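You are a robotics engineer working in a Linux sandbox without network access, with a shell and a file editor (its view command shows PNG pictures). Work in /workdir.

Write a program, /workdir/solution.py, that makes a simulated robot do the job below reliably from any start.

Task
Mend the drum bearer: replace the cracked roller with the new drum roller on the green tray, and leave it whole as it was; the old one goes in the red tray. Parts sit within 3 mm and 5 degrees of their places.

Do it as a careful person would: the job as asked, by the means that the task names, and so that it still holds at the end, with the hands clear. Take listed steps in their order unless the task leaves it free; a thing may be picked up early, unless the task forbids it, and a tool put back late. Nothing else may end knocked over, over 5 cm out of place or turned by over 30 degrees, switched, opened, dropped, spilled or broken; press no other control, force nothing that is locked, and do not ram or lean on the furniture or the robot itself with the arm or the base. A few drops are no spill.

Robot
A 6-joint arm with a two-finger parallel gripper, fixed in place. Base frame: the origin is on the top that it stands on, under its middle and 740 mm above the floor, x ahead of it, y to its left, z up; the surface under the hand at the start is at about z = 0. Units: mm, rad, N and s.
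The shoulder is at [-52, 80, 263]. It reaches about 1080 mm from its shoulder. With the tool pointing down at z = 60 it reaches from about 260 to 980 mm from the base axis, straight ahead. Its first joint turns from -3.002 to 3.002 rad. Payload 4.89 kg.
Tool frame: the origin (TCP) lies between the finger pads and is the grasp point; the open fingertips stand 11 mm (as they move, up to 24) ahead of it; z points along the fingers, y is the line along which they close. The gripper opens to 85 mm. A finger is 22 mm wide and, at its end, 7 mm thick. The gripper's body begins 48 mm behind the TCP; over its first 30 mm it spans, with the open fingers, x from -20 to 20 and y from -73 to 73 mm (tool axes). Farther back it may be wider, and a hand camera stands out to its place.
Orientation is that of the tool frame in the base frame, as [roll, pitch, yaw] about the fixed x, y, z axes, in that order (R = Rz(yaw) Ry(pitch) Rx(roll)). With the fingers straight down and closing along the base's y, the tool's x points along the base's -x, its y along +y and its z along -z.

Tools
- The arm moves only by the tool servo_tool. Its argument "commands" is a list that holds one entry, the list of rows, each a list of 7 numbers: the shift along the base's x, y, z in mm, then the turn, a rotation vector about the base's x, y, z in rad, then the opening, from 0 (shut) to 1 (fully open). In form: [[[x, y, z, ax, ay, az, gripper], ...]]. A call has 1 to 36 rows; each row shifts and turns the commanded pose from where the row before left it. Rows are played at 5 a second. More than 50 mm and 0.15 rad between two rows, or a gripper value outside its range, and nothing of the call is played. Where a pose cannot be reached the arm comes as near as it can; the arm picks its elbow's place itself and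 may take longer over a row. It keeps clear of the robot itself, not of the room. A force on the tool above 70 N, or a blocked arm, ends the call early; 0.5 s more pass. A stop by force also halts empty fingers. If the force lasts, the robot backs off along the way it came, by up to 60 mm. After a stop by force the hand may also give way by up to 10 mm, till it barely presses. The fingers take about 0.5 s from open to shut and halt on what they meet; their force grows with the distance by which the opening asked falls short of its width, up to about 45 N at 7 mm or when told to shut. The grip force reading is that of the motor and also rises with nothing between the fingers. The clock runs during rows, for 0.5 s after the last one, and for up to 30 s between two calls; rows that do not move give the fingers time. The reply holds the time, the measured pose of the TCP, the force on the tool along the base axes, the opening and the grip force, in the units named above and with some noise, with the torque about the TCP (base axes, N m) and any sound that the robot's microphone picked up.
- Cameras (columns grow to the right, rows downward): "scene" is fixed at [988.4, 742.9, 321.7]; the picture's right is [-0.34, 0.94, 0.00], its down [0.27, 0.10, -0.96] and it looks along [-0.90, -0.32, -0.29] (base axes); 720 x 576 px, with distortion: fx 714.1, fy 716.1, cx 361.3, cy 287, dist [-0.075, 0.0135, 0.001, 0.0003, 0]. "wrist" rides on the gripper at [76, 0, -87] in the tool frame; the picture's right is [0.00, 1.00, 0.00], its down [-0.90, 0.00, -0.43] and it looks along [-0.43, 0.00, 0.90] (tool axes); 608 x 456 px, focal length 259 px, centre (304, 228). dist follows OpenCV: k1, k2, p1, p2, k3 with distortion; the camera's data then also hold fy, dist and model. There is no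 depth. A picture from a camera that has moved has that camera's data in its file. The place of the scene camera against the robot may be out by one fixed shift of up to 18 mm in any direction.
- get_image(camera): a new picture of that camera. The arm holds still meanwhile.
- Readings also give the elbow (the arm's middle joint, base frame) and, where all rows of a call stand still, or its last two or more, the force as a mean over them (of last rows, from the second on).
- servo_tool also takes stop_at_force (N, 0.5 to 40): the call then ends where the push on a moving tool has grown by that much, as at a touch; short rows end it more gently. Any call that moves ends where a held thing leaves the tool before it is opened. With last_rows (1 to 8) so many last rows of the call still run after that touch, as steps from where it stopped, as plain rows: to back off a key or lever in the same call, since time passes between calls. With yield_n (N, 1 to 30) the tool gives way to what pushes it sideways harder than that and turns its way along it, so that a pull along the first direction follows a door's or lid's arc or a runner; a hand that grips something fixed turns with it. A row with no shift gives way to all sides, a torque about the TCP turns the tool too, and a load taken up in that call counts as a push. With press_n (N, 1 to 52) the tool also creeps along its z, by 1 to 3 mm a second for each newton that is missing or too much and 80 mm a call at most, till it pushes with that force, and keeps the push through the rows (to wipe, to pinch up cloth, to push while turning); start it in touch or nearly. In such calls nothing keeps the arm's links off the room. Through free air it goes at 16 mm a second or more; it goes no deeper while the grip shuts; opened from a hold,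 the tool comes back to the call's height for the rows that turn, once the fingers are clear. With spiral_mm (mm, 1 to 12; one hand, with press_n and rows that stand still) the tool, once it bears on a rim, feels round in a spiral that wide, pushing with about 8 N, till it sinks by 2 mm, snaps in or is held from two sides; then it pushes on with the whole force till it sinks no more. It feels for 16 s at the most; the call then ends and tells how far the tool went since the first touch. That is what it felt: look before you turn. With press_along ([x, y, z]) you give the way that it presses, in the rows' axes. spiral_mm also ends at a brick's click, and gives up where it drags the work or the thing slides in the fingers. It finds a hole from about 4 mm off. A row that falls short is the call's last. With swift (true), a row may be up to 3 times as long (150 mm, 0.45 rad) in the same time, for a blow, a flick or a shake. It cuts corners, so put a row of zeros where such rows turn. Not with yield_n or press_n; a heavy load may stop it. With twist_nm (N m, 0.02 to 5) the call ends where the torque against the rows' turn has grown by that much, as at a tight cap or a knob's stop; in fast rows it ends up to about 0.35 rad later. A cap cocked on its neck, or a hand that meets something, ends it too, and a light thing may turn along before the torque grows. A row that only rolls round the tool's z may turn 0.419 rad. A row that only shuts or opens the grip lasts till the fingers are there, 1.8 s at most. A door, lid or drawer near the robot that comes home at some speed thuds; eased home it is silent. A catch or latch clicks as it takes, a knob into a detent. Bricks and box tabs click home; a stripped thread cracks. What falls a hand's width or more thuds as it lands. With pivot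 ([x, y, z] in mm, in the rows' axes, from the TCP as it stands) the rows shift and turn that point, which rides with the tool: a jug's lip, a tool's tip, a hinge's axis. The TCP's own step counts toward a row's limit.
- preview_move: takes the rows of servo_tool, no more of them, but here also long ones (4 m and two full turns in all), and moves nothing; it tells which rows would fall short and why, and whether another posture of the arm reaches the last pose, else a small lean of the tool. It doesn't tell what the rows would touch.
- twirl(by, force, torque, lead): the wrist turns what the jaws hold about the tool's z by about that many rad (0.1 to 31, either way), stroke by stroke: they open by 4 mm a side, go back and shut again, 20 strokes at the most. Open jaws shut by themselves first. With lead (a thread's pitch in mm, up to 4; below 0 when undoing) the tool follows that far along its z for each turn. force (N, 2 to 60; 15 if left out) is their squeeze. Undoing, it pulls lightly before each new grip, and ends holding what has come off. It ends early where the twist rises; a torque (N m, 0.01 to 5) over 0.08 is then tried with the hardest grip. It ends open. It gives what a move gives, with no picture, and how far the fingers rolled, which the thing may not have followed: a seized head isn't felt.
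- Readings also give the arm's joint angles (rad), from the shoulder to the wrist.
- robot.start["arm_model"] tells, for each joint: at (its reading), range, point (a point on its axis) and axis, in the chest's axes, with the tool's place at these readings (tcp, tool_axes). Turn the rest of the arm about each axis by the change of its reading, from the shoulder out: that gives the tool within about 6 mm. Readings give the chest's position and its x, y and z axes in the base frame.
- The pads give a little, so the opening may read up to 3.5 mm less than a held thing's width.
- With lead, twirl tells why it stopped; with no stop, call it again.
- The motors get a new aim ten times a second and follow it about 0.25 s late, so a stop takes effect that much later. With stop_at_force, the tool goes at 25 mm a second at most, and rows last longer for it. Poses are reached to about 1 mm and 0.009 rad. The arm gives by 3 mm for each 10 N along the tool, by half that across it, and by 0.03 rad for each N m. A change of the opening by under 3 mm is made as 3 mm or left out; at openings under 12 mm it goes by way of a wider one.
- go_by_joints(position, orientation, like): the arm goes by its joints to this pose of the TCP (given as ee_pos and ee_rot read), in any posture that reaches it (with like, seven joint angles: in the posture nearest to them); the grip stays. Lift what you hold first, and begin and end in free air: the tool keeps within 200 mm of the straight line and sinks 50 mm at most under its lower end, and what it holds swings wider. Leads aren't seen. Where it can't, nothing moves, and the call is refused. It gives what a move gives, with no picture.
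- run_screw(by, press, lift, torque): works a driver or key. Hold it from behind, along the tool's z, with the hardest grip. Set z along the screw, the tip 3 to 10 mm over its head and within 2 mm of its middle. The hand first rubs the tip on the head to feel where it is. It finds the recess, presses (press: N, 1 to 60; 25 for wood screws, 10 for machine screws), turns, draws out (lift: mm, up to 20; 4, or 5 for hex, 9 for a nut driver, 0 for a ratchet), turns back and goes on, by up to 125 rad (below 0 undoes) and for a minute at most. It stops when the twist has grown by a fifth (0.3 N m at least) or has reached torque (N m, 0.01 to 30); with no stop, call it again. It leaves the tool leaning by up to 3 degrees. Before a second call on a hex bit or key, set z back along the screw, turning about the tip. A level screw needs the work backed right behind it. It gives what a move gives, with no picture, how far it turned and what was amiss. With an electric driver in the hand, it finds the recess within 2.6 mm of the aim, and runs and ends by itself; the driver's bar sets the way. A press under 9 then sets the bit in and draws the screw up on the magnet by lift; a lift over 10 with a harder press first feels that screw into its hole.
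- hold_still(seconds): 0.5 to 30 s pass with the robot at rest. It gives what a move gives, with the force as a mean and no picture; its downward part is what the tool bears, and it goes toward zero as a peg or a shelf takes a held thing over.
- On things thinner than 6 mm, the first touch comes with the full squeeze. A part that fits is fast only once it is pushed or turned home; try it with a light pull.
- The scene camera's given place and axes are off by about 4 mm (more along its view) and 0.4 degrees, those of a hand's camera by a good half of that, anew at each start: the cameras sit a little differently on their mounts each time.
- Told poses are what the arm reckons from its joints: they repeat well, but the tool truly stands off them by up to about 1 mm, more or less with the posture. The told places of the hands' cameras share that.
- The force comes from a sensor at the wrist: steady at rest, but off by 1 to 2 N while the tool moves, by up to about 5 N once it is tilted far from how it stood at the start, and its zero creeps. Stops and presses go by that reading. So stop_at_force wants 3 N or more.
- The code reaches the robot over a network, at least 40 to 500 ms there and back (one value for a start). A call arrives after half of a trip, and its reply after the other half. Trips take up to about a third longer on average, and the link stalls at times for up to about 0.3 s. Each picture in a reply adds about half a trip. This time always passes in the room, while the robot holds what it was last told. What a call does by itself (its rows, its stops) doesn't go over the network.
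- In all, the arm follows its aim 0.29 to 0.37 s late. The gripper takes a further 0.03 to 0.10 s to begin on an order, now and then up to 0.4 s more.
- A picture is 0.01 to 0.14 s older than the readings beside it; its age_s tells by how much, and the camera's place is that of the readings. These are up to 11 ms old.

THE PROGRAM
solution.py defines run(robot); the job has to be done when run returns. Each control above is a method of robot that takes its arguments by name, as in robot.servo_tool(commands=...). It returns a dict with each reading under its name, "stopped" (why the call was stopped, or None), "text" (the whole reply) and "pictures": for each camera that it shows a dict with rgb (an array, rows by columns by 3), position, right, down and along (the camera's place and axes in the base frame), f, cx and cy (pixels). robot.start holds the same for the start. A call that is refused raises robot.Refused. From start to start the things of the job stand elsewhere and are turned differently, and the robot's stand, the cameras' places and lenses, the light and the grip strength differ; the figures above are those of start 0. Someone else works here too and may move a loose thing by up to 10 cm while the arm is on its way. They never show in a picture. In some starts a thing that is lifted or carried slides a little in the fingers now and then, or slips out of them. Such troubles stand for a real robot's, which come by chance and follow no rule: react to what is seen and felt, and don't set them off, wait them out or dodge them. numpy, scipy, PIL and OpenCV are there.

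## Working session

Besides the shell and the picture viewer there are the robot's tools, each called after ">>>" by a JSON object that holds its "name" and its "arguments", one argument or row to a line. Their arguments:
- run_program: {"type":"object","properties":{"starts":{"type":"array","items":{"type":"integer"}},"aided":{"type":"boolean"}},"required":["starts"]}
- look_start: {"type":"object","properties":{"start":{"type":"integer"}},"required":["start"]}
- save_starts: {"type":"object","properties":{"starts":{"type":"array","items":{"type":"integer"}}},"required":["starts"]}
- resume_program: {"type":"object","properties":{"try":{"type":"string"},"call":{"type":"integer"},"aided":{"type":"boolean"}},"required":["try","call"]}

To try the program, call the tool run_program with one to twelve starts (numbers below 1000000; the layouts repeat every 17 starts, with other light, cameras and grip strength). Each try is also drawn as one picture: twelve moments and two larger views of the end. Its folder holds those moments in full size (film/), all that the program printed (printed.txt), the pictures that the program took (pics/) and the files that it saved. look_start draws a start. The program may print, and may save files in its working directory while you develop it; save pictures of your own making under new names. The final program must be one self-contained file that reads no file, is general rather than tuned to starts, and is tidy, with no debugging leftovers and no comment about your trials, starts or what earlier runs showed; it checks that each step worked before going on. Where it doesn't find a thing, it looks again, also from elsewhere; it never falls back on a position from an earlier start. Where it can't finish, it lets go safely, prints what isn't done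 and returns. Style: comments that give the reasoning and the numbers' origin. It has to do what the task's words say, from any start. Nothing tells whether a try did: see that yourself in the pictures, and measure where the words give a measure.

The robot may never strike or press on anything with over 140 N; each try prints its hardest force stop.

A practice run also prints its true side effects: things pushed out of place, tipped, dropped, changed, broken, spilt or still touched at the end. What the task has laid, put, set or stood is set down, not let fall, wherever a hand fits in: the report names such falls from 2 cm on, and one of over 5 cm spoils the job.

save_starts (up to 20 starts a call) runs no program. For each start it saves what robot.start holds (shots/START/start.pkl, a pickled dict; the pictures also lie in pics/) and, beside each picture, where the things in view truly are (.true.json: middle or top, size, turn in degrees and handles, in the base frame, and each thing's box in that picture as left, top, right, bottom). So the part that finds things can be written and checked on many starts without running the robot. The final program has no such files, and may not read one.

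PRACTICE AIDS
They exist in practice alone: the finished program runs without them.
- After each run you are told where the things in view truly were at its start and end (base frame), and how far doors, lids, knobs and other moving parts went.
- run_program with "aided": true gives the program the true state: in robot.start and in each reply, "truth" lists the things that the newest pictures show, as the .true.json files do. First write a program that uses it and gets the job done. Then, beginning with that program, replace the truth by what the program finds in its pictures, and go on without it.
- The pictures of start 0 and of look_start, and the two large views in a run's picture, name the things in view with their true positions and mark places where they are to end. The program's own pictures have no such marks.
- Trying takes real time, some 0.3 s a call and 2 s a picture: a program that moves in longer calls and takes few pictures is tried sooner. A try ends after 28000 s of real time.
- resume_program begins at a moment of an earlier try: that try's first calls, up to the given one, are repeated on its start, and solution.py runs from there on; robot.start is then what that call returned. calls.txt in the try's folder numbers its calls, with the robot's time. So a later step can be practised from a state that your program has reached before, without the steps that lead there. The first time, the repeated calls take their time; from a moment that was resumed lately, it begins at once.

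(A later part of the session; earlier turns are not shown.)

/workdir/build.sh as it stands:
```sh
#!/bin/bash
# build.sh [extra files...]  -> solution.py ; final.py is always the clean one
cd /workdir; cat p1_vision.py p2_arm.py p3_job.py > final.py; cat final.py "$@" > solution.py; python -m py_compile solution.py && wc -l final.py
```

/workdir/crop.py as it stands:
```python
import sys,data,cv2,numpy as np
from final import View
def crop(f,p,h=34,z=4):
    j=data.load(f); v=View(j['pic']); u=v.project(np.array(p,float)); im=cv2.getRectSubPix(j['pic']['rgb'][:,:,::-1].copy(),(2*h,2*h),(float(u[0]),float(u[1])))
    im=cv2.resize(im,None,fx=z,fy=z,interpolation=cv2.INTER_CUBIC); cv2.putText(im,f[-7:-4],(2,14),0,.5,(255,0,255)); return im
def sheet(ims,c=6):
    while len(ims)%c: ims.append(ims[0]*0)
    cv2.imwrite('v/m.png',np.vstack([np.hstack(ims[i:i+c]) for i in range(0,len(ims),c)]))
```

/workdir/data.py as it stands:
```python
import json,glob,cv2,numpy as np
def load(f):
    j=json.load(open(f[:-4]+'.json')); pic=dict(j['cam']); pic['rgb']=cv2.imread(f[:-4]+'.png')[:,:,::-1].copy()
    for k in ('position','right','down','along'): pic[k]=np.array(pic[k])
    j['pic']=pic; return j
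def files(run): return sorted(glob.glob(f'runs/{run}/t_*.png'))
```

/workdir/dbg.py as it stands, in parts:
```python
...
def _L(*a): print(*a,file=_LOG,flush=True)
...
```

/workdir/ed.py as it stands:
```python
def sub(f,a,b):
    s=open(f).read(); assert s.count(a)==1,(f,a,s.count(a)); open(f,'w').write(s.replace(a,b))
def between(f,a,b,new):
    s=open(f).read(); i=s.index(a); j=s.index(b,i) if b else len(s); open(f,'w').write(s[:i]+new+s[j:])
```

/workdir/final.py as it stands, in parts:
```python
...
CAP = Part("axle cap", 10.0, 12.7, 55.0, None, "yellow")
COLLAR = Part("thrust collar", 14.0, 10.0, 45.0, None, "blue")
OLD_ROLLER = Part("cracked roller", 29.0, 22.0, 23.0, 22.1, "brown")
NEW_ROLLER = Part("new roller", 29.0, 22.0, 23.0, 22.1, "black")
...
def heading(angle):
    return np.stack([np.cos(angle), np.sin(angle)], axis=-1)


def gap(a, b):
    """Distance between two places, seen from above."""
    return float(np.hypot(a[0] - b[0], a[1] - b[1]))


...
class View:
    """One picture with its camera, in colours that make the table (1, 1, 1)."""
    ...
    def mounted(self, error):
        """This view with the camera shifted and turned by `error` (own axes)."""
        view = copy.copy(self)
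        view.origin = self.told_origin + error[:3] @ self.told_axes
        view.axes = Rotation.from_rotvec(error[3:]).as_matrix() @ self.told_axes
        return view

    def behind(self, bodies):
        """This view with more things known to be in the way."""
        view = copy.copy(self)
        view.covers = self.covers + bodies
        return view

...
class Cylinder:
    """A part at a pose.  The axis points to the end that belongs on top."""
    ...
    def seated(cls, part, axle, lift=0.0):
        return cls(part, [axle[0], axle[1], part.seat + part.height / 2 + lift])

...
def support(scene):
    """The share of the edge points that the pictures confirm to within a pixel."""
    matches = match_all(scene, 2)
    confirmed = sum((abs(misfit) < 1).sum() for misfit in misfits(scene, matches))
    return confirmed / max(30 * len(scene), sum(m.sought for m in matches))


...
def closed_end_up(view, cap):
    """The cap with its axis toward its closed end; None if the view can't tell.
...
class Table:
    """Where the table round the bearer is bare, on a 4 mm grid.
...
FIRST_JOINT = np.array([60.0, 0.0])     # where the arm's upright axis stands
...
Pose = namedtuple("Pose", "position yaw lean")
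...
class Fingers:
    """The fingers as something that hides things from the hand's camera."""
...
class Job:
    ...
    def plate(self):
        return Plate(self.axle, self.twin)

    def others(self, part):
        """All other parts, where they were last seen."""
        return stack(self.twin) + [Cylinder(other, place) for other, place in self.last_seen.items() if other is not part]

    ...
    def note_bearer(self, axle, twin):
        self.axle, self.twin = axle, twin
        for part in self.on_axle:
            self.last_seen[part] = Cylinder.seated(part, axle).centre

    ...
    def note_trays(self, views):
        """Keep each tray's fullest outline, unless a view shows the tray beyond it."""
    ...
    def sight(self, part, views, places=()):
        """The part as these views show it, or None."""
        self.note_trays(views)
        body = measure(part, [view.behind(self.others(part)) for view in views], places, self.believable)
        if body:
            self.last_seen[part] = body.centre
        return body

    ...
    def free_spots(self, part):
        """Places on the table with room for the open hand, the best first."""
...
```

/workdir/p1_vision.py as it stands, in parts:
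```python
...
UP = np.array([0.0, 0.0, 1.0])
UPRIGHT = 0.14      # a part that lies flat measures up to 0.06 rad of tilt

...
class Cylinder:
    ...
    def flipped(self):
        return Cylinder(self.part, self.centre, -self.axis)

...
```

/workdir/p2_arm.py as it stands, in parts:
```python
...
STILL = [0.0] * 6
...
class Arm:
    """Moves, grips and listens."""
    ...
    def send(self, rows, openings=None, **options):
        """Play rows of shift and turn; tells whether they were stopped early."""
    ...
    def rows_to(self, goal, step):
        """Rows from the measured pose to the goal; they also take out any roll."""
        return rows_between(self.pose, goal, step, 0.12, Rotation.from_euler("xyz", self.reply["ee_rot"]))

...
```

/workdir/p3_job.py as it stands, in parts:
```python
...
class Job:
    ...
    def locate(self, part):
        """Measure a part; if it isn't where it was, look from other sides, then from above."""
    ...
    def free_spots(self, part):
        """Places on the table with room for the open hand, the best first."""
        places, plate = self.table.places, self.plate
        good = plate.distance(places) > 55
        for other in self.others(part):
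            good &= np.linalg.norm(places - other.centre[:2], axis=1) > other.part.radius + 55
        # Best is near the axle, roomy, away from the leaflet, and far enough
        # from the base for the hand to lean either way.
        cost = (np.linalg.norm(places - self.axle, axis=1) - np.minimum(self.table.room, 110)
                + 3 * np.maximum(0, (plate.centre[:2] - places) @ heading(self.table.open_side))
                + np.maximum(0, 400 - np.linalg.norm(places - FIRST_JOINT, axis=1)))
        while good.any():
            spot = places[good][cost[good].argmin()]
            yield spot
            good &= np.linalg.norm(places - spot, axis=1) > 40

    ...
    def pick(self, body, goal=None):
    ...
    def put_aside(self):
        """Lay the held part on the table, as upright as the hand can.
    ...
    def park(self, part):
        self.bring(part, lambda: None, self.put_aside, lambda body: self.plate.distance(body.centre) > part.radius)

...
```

```bash
cd /workdir && cat > t11.py <<'E'
import data,pickle,numpy as np,time,re,sys
from final import *
np.set_printoptions(precision=1,suppress=True)
class R: start={}
def view(r,k,m):
    j=data.load(r+'/t_%03d.png'%k); yaw,pitch,_=Rotation.from_euler('xyz',j['rot']).as_euler('ZYX')
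    return View(j['pic'],[Fingers(Pose(np.array(j['pos']),yaw,-pitch),j['w'])]).mounted(m)
def job(r,hi):
    J=Job(R); c=pickle.load(open(r+'/cal.pkl','rb')); J.mount=c[0]; J.note_bearer(c[1],c[2]); V=[view(r,k,J.mount) for k in hi]; J.table=Table(V,J.plate); J.note_trays(V); return J
def show(J,r,part,ks,places=()):
    V=[view(r,k,J.mount) for k in ks]; t=time.time(); b=J.sight(part,V,places)
    if b is None: print(ks,part.name,None,'%.1fs'%(time.time()-t)); return
    V=[v.behind(J.others(part)) for v in V]
    print(ks,part.name,b.centre,'tilt %.0f under %.1f s %.2f %.1fs'%(np.degrees(b.tilt),b.underside,support([(v,[b]) for v in V]),time.time()-t),[ (lambda c:c and round(np.degrees(c.tilt)))(closed_end_up(v,b)) for v in V] if part is CAP else '')
    return b
if __name__=='__main__':
    r='runs/016_start16'; J=job(r,(6,9))
    for ks in ((6,9),(26,29),(123,126),(130,133),(151,154)): show(J,r,NEW_ROLLER,ks)
    for p in (CAP,COLLAR,OLD_ROLLER): show(J,r,p,(130,133))
    r='runs/016_start13'; J=job(r,(5,8))
    for ks in ((22,24),(42,44),(61,63),(279,281),(284,286),(304,306)): show(J,r,CAP,ks,[Cylinder.seated(CAP,J.axle).centre])
    for r in sorted(__import__('glob').glob('runs/016_*')):
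        hi=[int(l.split()[0]) for l in open(r+'/log.txt') if 'picture wrist' in l][:2]; J=job(r,hi); J.last_seen[NEW_ROLLER]=np.array([0,0,0.])
        J.last_seen.pop(NEW_ROLLER); show(J,r,NEW_ROLLER,hi)
        s=next(J.free_spots(CAP)); J.last_seen[CAP]=np.append(s,7); s2=next(J.free_spots(COLLAR)); o=heading(J.table.open_side)
        print('   spots',s,s2,'open',(s-J.plate.centre[:2])@o,(s2-J.plate.centre[:2])@o,'r',gap(s,FIRST_JOINT),gap(s2,FIRST_JOINT),'d',gap(s,J.axle),gap(s2,J.axle))
E
python t11.py
```

```text
(6, 9) new roller None 2.9s
(26, 29) new roller [ 257.8 -235.6   15.8] tilt 1 under 4.4 s 1.00 0.2s 
(123, 126) new roller None 1.3s
(130, 133) new roller None 2.0s
(151, 154) new roller None 2.0s
(130, 133) axle cap [ 602.3 -519.8    7.2] tilt 1 under 0.6 s 0.93 0.1s [1, 1]
(130, 133) thrust collar [ 714.1 -456.2    6.8] tilt 4 under 0.9 s 1.00 0.1s 
(130, 133) cracked roller [ 652.5 -212.2   15.4] tilt 0 under 4.2 s 0.99 0.6s 
(22, 24) axle cap [ 316.4 -432.7   61.3] tilt 0 under 54.9 s 0.96 0.1s [0, 0]
(42, 44) axle cap [ 202.8 -416.1    8.5] tilt 0 under 2.1 s 0.92 0.1s [180, 180]
(61, 63) axle cap [ 212.2 -425.4    8.7] tilt 1 under 2.3 s 0.96 0.1s [179, 179]
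(279, 281) axle cap [ 317.9 -473.9   20.8] tilt 5 under 13.6 s 1.00 0.1s [5, None]
(284, 286) axle cap [ 317.6 -473.5   21.6] tilt 3 under 14.8 s 1.00 0.1s [3, 3]
(304, 306) axle cap [ 316.  -432.7   63.2] tilt 1 under 56.7 s 0.98 0.1s [1, 1]
[5, 8] new roller [-85.7 268.1  16.1] tilt 1 under 4.4 s 1.00 0.2s 
   spots [209.2 391.5] [273.2 411.5] open 112.52775190810083 153.68761627232797 r 418.9538672650843 463.4390373909591 d 100.97802680007685 144.31074362311892
[5, 8] new roller [254.8 -90.1  14.9] tilt 0 under 3.7 s 1.00 0.2s 
   spots [ 214.1 -395.5] [ 150.1 -407.5] open 95.43445347505025 157.72659999390888 r 424.4819919132505 417.35995363795627 d 106.51879120555287 168.98415988978755
[5, 8] new roller None 3.5s
   spots [ 208.7 -422.6] [ 196.7 -358.6] open 103.80603349611758 99.92283017844294 r 448.01819483871833 383.7917204911943 d 107.87354502298798 140.42306091837168
[5, 8] new roller [268.4  -9.2  14.4] tilt 0 under 3.2 s 1.00 0.4s 
   spots [ 212.1 -306.3] [ 168.1 -354.3] open 117.57219299328261 172.99325206543057 r 342.002678725075 370.44311235131994 d 100.7799877433271 146.44950240374487
[6, 9] new roller None 3.1s
   spots [ 603.2 -520.1] [ 715.2 -456.1] open 96.00224406969767 17.42803263410232 r 752.0535778142624 798.334059528135 d 100.22630020669257 114.88928011871742
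[5, 8] new roller [195.5 169.9  14.1] tilt 0 under 2.9 s 1.00 0.2s 
   spots [511.9 -12.3] [ 403.9 -144.3] open -0.3984136425352487 158.52885031082872 r 452.02661163797274 372.9236966609886 d 103.14061183772279 114.21320995903015
```

```bash
cd /workdir && python - <<'E'
from ed import *
sub('p3_job.py',"+ 3 * np.maximum(0, (plate.centre[:2] - places) @ heading(self.table.open_side))","+ np.maximum(0, 80 - (places - plate.centre[:2]) @ heading(self.table.open_side))")
E
cat > inj1.py <<'E'

# ======================= harness: put each part on its side / head before it is fitted
_mp=Job.mount_part
def _m(s,part,laid=False):
    if not laid:
        _L('HARNESS',part.name)
        if part is NEW_ROLLER: s.park(part)
        b=s.locate(part); s.pick(Cylinder(part,b.centre,-UP)); s.put_aside()
        if part is CAP:
            b=s.locate(part); s.pick(b.flipped()); s.put_aside()
        _L('HARNESS END')
    return _mp(s,part,laid)
Job.mount_part=_m
E
./build.sh dbg.py inj1.py
```

```text
1347 final.py
```

>>> {"name": "run_program", "arguments": {
  "starts": [0,6]
}}

```text
start 0: the program ran to its end; ended at 673 s after 410 calls; force stops 0; side effects: none; picture: runs/017_start0/film.png
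truly, at the start (base frame, mm): drum bearer middle [97.0, 428.0, 32.0], turned 41.0 degrees; drum roller middle [56.0, 392.0, 34.0], turned 41.0 degrees; thrust collar middle [56.0, 392.0, 50.0], turned 41.0 degrees; drum roller middle [-86.0, 268.0, 15.0], turned 53.0 degrees; thrust collar middle [139.0, 464.0, 50.0], turned 41.0 degrees; axle cap middle [56.0, 392.0, 62.0], turned 41.0 degrees; axle cap middle [139.0, 464.0, 62.0], turned 41.0 degrees; cracked roller middle [139.0, 464.0, 34.0], turned 41.0 degrees; bearer scrap top [291.0, 692.0, 4.0], turned 30.0 degrees; red tray middle [291.0, 692.0, 10.0], turned 30.0 degrees; bearer leaflet middle [-165.0, 583.0, 133.0], turned 41.0 degrees
truly, at the end (base frame, mm): drum bearer middle [97.0, 428.0, 32.0], turned 41.0 degrees; drum roller middle [56.0, 391.0, 34.0], turned 41.0 degrees; thrust collar middle [56.0, 391.0, 50.0], turned 41.0 degrees; drum roller middle [139.0, 464.0, 34.0], turned 93.0 degrees; thrust collar middle [139.0, 464.0, 50.0], turned 118.0 degrees; axle cap middle [56.0, 391.0, 62.0], turned 41.0 degrees; axle cap middle [139.0, 464.0, 62.0], turned 55.0 degrees; cracked roller middle [233.0, 660.0, 15.0], turned 37.0 degrees; bearer scrap top [291.0, 692.0, 4.0], turned 30.0 degrees; red tray middle [291.0, 692.0, 10.0], turned 30.0 degrees; bearer leaflet middle [-165.0, 583.0, 133.0], turned 41.0 degrees; green tray middle [-126.0, 248.0, 7.0], turned 53.0 degrees
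Done: find the bearer, the red tray and the new roller.
Done: take off the axle cap.
Done: take off the thrust collar.
Done: lay the cracked roller in the red tray.
Done: fit the new roller.
Done: fit the thrust collar.
Done: snap on the axle cap.
Done: check the red tray and get clear.
calls 410 time 672.6

start 6: the program ran to its end; ended at 402 s after 241 calls; force stops 0; side effects: none; picture: runs/017_start6/film.png
truly, at the start (base frame, mm): drum bearer middle [400.0, 24.0, 32.0], turned -79.0 degrees; drum roller middle [389.0, 78.0, 34.0], turned -79.0 degrees; thrust collar middle [389.0, 78.0, 50.0], turned -79.0 degrees; drum roller middle [195.0, 169.0, 15.0], turned -36.0 degrees; thrust collar middle [410.0, -30.0, 50.0], turned -79.0 degrees; axle cap middle [389.0, 78.0, 62.0], turned -79.0 degrees; axle cap middle [410.0, -30.0, 62.0], turned -79.0 degrees; cracked roller middle [410.0, -30.0, 34.0], turned -79.0 degrees; bearer scrap top [626.0, -216.0, 4.0], turned -55.0 degrees; red tray middle [626.0, -216.0, 10.0], turned -55.0 degrees; bearer leaflet middle [596.0, 172.0, 133.0], turned -43.0 degrees
truly, at the end (base frame, mm): drum bearer middle [400.0, 24.0, 32.0], turned -79.0 degrees; drum roller middle [389.0, 78.0, 34.0], turned -79.0 degrees; thrust collar middle [389.0, 78.0, 50.0], turned -79.0 degrees; drum roller middle [410.0, -30.0, 34.0], turned 106.0 degrees; thrust collar middle [334.0, -127.0, 5.0], turned -147.0 degrees; axle cap middle [389.0, 78.0, 62.0], turned -79.0 degrees; axle cap middle [404.0, -145.0, 7.0], turned -96.0 degrees; cracked roller middle [627.0, -220.0, 15.0], turned -99.0 degrees; bearer scrap top [626.0, -216.0, 4.0], turned -55.0 degrees; red tray middle [626.0, -216.0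, 10.0], turned -55.0 degrees; green tray middle [174.0, 209.0, 7.0], turned -36.0 degrees; bearer leaflet middle [596.0, 172.0, 133.0], turned -43.0 degrees
Done: find the bearer, the red tray and the new roller.
Done: take off the axle cap.
Done: take off the thrust collar.
Done: lay the cracked roller in the red tray.
Done: fit the new roller.
Stopped: it slipped in the fingers.  Not done: fit the thrust collar; snap on the axle cap; check the red tray and get clear.
calls 241 time 402.2
```

```bash
cd /workdir; cat > lg.sh <<'E'
#!/bin/bash
# lg.sh RUN FROM TO : compact log between call numbers
awk -v a=$2 -v b=$3 '/^[0-9]/{n=$1} n>=a && n<=b' runs/$1/log.txt | grep -v "look_from<\|picture\|fit_bearer\|fit_part" | sed -E 's/<[a-z_<]*//; s/\[-?3\.1[0-9]*, /[/; s/, /,/g' | cut -c1-${4:-150}
E
chmod +x lg.sh; grep -n "HARNESS\|measure\|grasp turn\|closed_end\|preview" runs/017_start0/log.txt | sed -n '12,80p' | cut -c1-130; echo; ./lg.sh 017_start6 222 241
```

```text
106:    measure cracked roller [233.31 659.74  15.39] tilt 0.1 under 4.3 s 1.00 0.2s
107:HARNESS new roller
112:    measure new roller [-85.57 268.07  15.99] tilt 0.6 under 4.7 s 0.99 0.2s
113:    grasp turn 0.00 lean 0.00 room 32.6 new roller [-85.57 268.07  15.99] tilt 0.6 under 4.7
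133:    measure new roller [161.18 344.07  11.51] tilt 0.8 under 0.1 s 1.00 0.2s
138:    measure new roller [161.2  344.18  11.5 ] tilt 0.8 under 0.1 s 1.00 0.3s
139:    grasp turn 0.00 lean -0.30 room 16.3 new roller [161.2  344.18  11.5 ] tilt 180.0 under 0.5
157:HARNESS END
162:    measure new roller [162.98 338.71  29.16] tilt 90.0 under 0.2 s 0.88 1.1s
163:    grasp turn 1.26 lean 0.00 room 14.7 new roller [162.98 338.71  29.16] tilt 90.0 under 0.2
185:    measure new roller [168.74 339.48  11.01] tilt 0.5 under -0.2 s 1.00 0.2s
186:    grasp turn 0.00 lean 0.00 room 19.1 new roller [168.74 339.48  11.01] tilt 0.5 under -0.2
203:193 slide_on<bring<mount_part 303.5 [139.0, 463.9, 47.4] [-3.138, 0.002, -1.745] F [-0.97, -0.63, 2.26] w 57.2 the tool went s
211:    measure new roller [139.02 463.71  34.24] tilt 0.7 under 22.9 s 1.00 0.2s
212:HARNESS thrust collar
217:    measure thrust collar [269.44 415.84   5.78] tilt 3.2 under 0.0 s 0.96 0.1s
218:    grasp turn 0.00 lean -0.30 room 24.2 thrust collar [269.44 415.84   5.78] tilt 180.0 under 0.8
235:HARNESS END
240:    measure thrust collar [269.38 413.52  14.1 ] tilt 89.1 under 0.0 s 1.00 0.6s
241:    grasp turn 1.45 lean 0.00 room 21.6 thrust collar [269.38 413.52  14.1 ] tilt 90.9 under 0.0
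261:    measure thrust collar [270.72 415.27   5.77] tilt 4.2 under -0.2 s 0.96 0.1s
262:    grasp turn 0.00 lean 0.00 room 29.2 thrust collar [270.72 415.27   5.77] tilt 4.2 under -0.2
278:262 slide_on<bring<mount_part 425.8 [139.2, 463.1, 71.7] [3.138, -0.005, -1.733] F [-1.58, -0.58, 4.84] w 27.6 the tool went s
286:    measure thrust collar [139.36 464.11  49.17] tilt 0.6 under 44.0 s 1.00 0.1s
287:HARNESS axle cap
292:    measure axle cap [208.66 392.06   5.78] tilt 1.3 under -0.8 s 0.96 0.1s
293:    closed_end_up axle cap [208.66 392.06   5.78] tilt 1.3 under -0.8 0.0s
294:    grasp turn 0.00 lean -0.30 room 24.1 axle cap [208.66 392.06   5.78] tilt 180.0 under -0.6
315:    measure axle cap [206.48 389.71   9.76] tilt 87.6 under -0.5 s 0.91 1.0s
316:    closed_end_up None 0.0s
317:    closed_end_up None 0.0s
320:    closed_end_up axle cap [206.48 389.71   9.76] tilt 87.6 under -0.5 0.0s
321:    grasp turn -1.75 lean 0.00 room 27.5 axle cap [206.48 389.71   9.76] tilt 92.4 under -0.5
338:HARNESS END
343:    measure axle cap [215.65 386.88   8.55] tilt 2.0 under 1.8 s 0.96 0.1s
344:    closed_end_up axle cap [215.65 386.88   8.55] tilt 178.0 under 1.8 0.0s
345:    grasp turn 0.00 lean -0.30 room 32.4 axle cap [215.65 386.88   8.55] tilt 178.0 under 1.8
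366:    measure axle cap [211.34 389.23   8.69] tilt 84.2 under -1.9 s 0.84 1.1s
367:    closed_end_up None 0.0s
368:    closed_end_up None 0.0s
371:    closed_end_up axle cap [211.34 389.23   8.69] tilt 84.2 under -1.9 0.0s
372:    grasp turn -1.76 lean 0.00 room 26.5 axle cap [211.34 389.23   8.69] tilt 84.2 under -1.9
395:    measure axle cap [210.98 389.03   5.52] tilt 0.7 under -0.9 s 0.96 0.1s
396:    closed_end_up axle cap [210.98 389.03   5.52] tilt 0.7 under -0.9 0.0s
397:    grasp turn 0.00 lean 0.00 room 18.7 axle cap [210.98 389.03   5.52] tilt 0.7 under -0.9
421:    measure axle cap [139.09 463.7   63.03] tilt 1.1 under 56.5 s 0.96 0.1s
422:    closed_end_up axle cap [139.09 463.7   63.03] tilt 1.1 under 56.5 0.0s
435:    measure axle cap [138.82 463.7   62.  ] tilt 1.0 under 55.5 s 0.96 0.1s
436:    closed_end_up axle cap [138.82 463.7   62.  ] tilt 1.0 under 55.5 0.0s
441:    measure cracked roller [233.34 659.9   15.45] tilt 0.1 under 4.4 s 1.00 0.2s

    measure thrust collar [507.36  -4.39   5.69] tilt 1.9 under 0.2 s 1.00 0.2s
    grasp turn -0.40 lean -0.30 room 12.6 thrust collar [507.36  -4.39   5.69] tilt 180.0 under 0.7
228 move 376.1 [502.2,-2.5,100.0] [0.305,2.735] F [0.4,-0.2,0.4] w 44.0
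229 move 377.8 [502.4,-2.5,47.4] [0.3,2.729] F [-0.4,-0.4,0.6] w 44.0
231 ease_down 381.5 [502.1,-1.9,28.7] [0.3,2.729] F [0.5,-0.2,0.6] w 44.0
232 set_fingers 383.0 [503.1,-1.5,28.8] [0.3,2.738] F [0.34,-0.44,0.36] w 30.8
233 pick 384.9 [503.1,-1.5,28.9] [0.3,2.738] F [0.23,-0.51,0.41] w 27.6
234 move 386.9 [502.1,-1.1,107.9] [0.3,2.738] F [-0.4,0.0,-0.2] w 27.6
236 move 390.9 [337.2,-127.1,107.5] [0.3,1.269] F [-0.3,-0.2,0.2] w 27.6
237 move 394.2 [329.8,-154.0,104.4] [-1.099,1.274] F [2.4,-1.2,-1.6] w 0.0 stopped in row 13: the held thing left the tool; the commanded pose is now 
238 set_fingers 396.2 [329.7,-154.0,104.3] [-1.099,1.274] F [2.59,-1.16,-1.48] w 85.2
239 move 397.5 [329.7,-153.9,109.5] [-1.098,1.274] F [2.9,-1.6,-1.2] w 85.2
240 move 399.6 [330.2,-153.9,109.2] [-0.612,1.274] F [1.6,-0.4,-1.2] w 85.2
241 recover 402.2 [330.2,-154.2,109.4] [-0.613,1.276] F [1.64,-0.35,-1.36] w 85.2
```

```bash
cd /workdir && python - <<'E'
from ed import *
sub('p1_vision.py','up to 0.06 rad of tilt','up to 0.08 rad of tilt')
E
cat > inj2.py <<'E'

# ======================= harness: drop held parts at random moments
_mv=Arm.move; _S={'n':0,'rng':None}
def _m(s,goal,step=40.0):
    if _S['rng'] is None: _S['rng']=np.random.default_rng(int(abs(s.robot.start['ee_pos'][0]*10))+int(np.asarray(s.robot.start['pictures']['wrist']['rgb']).sum())%1000)
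    g=_S['rng']
    if s.held_width and _S['n']<5 and g.random()<0.3 and goal.position[2]<200:
        _S['n']+=1; p=s.pose; d=g.uniform(0,.7) if p.position[2]>95 and goal.position[2]>95 and p.lean<.3 else 0
        _L('HARNESS drop',_J.hold.part.name,'lean %.2f'%d)
        if d: _mv(s,p._replace(lean=p.lean+d)); goal=goal._replace(lean=min(1.1,goal.lean+d))
        rows=s.rows_to(goal,step); k=int(g.integers(len(rows))); rows=(rows[:k+3]+[STILL]*7)[:36]
        w=min(85,s.held_width+14)
        s.send(rows,([0]*k+[w]*3+[0]*36)[:len(rows)])
    _mv(s,goal,step)
Arm.move=_m
E
./build.sh dbg.py inj2.py
```

```text
1347 final.py
```

>>> {"name": "run_program", "arguments": {
  "starts": [1,2,9,16]
}}

```text
start 1: the program ran to its end; ended at 482 s after 359 calls; force stops 0; side effects: none; picture: runs/018_start1/film.png
truly, at the start (base frame, mm): drum bearer middle [314.0, -360.0, 32.0], turned -85.0 degrees; drum roller middle [310.0, -305.0, 34.0], turned -85.0 degrees; thrust collar middle [310.0, -305.0, 50.0], turned -85.0 degrees; drum roller middle [256.0, -90.0, 15.0], turned -98.0 degrees; thrust collar middle [319.0, -415.0, 50.0], turned -85.0 degrees; axle cap middle [310.0, -305.0, 62.0], turned -85.0 degrees; axle cap middle [319.0, -415.0, 62.0], turned -85.0 degrees; cracked roller middle [319.0, -415.0, 34.0], turned -85.0 degrees; bearer scrap top [250.0, -649.0, 4.0], turned -85.0 degrees; bearer leaflet middle [534.0, -470.0, 133.0], turned -89.0 degrees; red tray middle [250.0, -649.0, 10.0], turned -85.0 degrees
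truly, at the end (base frame, mm): drum bearer middle [314.0, -360.0, 32.0], turned -85.0 degrees; drum roller middle [309.0, -306.0, 34.0], turned -86.0 degrees; thrust collar middle [309.0, -306.0, 50.0], turned -86.0 degrees; drum roller middle [319.0, -415.0, 34.0], turned -120.0 degrees; thrust collar middle [319.0, -415.0, 50.0], turned -83.0 degrees; axle cap middle [309.0, -305.0, 62.0], turned -85.0 degrees; axle cap middle [318.0, -415.0, 62.0], turned -85.0 degrees; cracked roller middle [277.0, -667.0, 15.0], turned -113.0 degrees; bearer scrap top [250.0, -651.0, 4.0], turned -85.0 degrees; bearer leaflet middle [534.0, -470.0, 133.0], turned -89.0 degrees; red tray middle [250.0, -651.0, 10.0], turned -85.0 degrees; green tray middle [281.0, -53.0, 7.0], turned -98.0 degrees
Done: find the bearer, the red tray and the new roller.
Done: take off the axle cap.
The thrust collar: it slipped in the fingers; trying again.
Done: take off the thrust collar.
The cracked roller: it slipped in the fingers; trying again.
The cracked roller: it slipped in the fingers; trying again.
Done: lay the cracked roller in the red tray.
The new roller: it slipped in the fingers; trying again.
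The new roller is not where it was; searching.
Done: fit the new roller.
The thrust collar: it slipped in the fingers; trying again.
Done: fit the thrust collar.
Done: snap on the axle cap.
Done: check the red tray and get clear.
calls 359 time 482.4

start 2: the program ran to its end; ended at 493 s after 323 calls; force stops 0; side effects: none; picture: runs/018_start2/film.png
truly, at the start (base frame, mm): drum bearer middle [483.0, -348.0, 32.0], turned 46.0 degrees; drum roller middle [444.0, -388.0, 34.0], turned 46.0 degrees; thrust collar middle [444.0, -388.0, 50.0], turned 46.0 degrees; drum roller middle [258.0, -239.0, 15.0], turned 0.0 degrees; thrust collar middle [521.0, -309.0, 50.0], turned 46.0 degrees; axle cap middle [444.0, -388.0, 62.0], turned 46.0 degrees; axle cap middle [521.0, -309.0, 62.0], turned 46.0 degrees; cracked roller middle [521.0, -309.0, 34.0], turned 46.0 degrees; bearer scrap top [773.0, -221.0, 4.0], turned 0.0 degrees; green tray middle [218.0, -219.0, 7.0], turned 0.0 degrees; bearer leaflet middle [494.0, 40.0, 133.0], turned 1.0 degrees; red tray middle [773.0, -221.0, 10.0], turned 0.0 degrees
truly, at the end (base frame, mm): drum bearer middle [483.0, -348.0, 32.0], turned 46.0 degrees; drum roller middle [444.0, -388.0, 34.0], turned 46.0 degrees; thrust collar middle [444.0, -388.0, 50.0], turned 46.0 degrees; drum roller middle [521.0, -309.0, 34.0], turned 17.0 degrees; thrust collar middle [520.0, -309.0, 50.0], turned 44.0 degrees; axle cap middle [444.0, -388.0, 62.0], turned 46.0 degrees; axle cap middle [521.0, -309.0, 62.0], turned 42.0 degrees; cracked roller middle [788.0, -222.0, 15.0], turned 65.0 degrees; bearer scrap top [773.0, -221.0, 4.0], turned 0.0 degrees; red tray middle [773.0, -221.0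, 10.0], turned 0.0 degrees; bearer leaflet middle [494.0, 40.0, 133.0], turned 1.0 degrees; green tray middle [218.0, -219.0, 7.0], turned 0.0 degrees
Done: find the bearer, the red tray and the new roller.
Done: take off the axle cap.
The thrust collar: it slipped in the fingers; trying again.
The thrust collar: it slipped in the fingers; trying again.
The thrust collar: it slipped in the fingers; trying again.
The thrust collar: it is no longer where it was; trying again.
Done: take off the thrust collar.
The cracked roller: it slipped in the fingers; trying again.
Done: lay the cracked roller in the red tray.
Done: fit the new roller.
The thrust collar: it slipped in the fingers; trying again.
Done: fit the thrust collar.
Done: snap on the axle cap.
Done: check the red tray and get clear.
calls 323 time 492.5

start 9: the program ran to its end; ended at 422 s after 313 calls; force stops 0; side effects: bearer cap on the floor; picture: runs/018_start9/film.png
truly, at the start (base frame, mm): drum bearer middle [130.0, 388.0, 32.0], turned -15.0 degrees; drum roller middle [77.0, 402.0, 34.0], turned -15.0 degrees; thrust collar middle [77.0, 402.0, 50.0], turned -15.0 degrees; drum roller middle [-92.0, 271.0, 15.0], turned 60.0 degrees; thrust collar middle [183.0, 373.0, 50.0], turned -15.0 degrees; axle cap middle [77.0, 402.0, 62.0], turned -15.0 degrees; axle cap middle [183.0, 373.0, 62.0], turned -15.0 degrees; cracked roller middle [183.0, 373.0, 34.0], turned -15.0 degrees; bearer scrap top [279.0, 654.0, 4.0], turned 56.0 degrees; bearer leaflet middle [-77.0, 664.0, 133.0], turned 46.0 degrees; red tray middle [279.0, 654.0, 10.0], turned 56.0 degrees
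truly, at the end (base frame, mm): drum bearer middle [130.0, 387.0, 32.0], turned -16.0 degrees; drum roller middle [77.0, 402.0, 34.0], turned -16.0 degrees; thrust collar middle [77.0, 402.0, 50.0], turned -16.0 degrees; drum roller middle [-92.0, 271.0, 15.0], turned 60.0 degrees; thrust collar middle [183.0, 372.0, 50.0], turned -16.0 degrees; axle cap middle [77.0, 402.0, 62.0], turned -16.0 degrees; cracked roller middle [183.0, 372.0, 34.0], turned -16.0 degrees; bearer scrap top [279.0, 654.0, 4.0], turned 56.0 degrees; green tray middle [-130.0, 247.0, 7.0], turned 60.0 degrees
Done: find the bearer, the red tray and the new roller.
The axle cap: it slipped in the fingers; trying again.
The axle cap: it slipped in the fingers; trying again.
The axle cap: it slipped in the fingers; trying again.
The axle cap: it slipped in the fingers; trying again.
The axle cap: it slipped in the fingers; trying again.
The axle cap: it slipped in the fingers; trying again.
The axle cap: it slipped in the fingers; trying again.
The axle cap is not where it was; searching.
Stopped: the axle cap is nowhere to be seen.  Not done: take off the axle cap; take off the thrust collar; lay the cracked roller in the red tray; fit the new roller; fit the thrust collar; snap on the axle cap; check the red tray and get clear.
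calls 313 time 421.8

start 16: the program ran to its end; ended at 107 s after 76 calls; force stops 0; side effects: none; picture: runs/018_start16/film.png
truly, at the start (base frame, mm): drum bearer middle [551.0, -415.0, 32.0], turned -4.0 degrees; drum roller middle [496.0, -412.0, 34.0], turned -4.0 degrees; thrust collar middle [496.0, -412.0, 50.0], turned -4.0 degrees; drum roller middle [257.0, -235.0, 15.0], turned 2.0 degrees; thrust collar middle [606.0, -419.0, 50.0], turned -4.0 degrees; axle cap middle [496.0, -412.0, 62.0], turned -4.0 degrees; axle cap middle [606.0, -419.0, 62.0], turned -4.0 degrees; cracked roller middle [606.0, -419.0, 34.0], turned -4.0 degrees; bearer scrap top [697.0, -210.0, 4.0], turned 2.0 degrees; bearer leaflet middle [551.0, 29.0, 133.0], turned -3.0 degrees; red tray middle [697.0, -210.0, 10.0], turned 2.0 degrees
truly, at the end (base frame, mm): drum bearer middle [551.0, -414.0, 32.0], turned -3.0 degrees; drum roller middle [496.0, -411.0, 34.0], turned -3.0 degrees; thrust collar middle [496.0, -411.0, 50.0], turned -3.0 degrees; drum roller middle [257.0, -235.0, 15.0], turned 2.0 degrees; thrust collar middle [606.0, -418.0, 50.0], turned -3.0 degrees; axle cap middle [496.0, -411.0, 62.0], turned -3.0 degrees; axle cap middle [573.0, -499.0, 10.0], turned 41.0 degrees; cracked roller middle [606.0, -418.0, 34.0], turned -3.0 degrees; bearer scrap top [697.0, -210.0, 4.0], turned 2.0 degrees; red tray middle [697.0, -210.0, 10.0], turned 2.0 degrees
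Done: find the bearer, the red tray and the new roller.
The axle cap: it slipped in the fingers; trying again.
Stopped: the axle cap lies out of reach.  Not done: take off the axle cap; take off the thrust collar; lay the cracked roller in the red tray; fit the new roller; fit the thrust collar; snap on the axle cap; check the red tray and get clear.
calls 76 time 107.2
```

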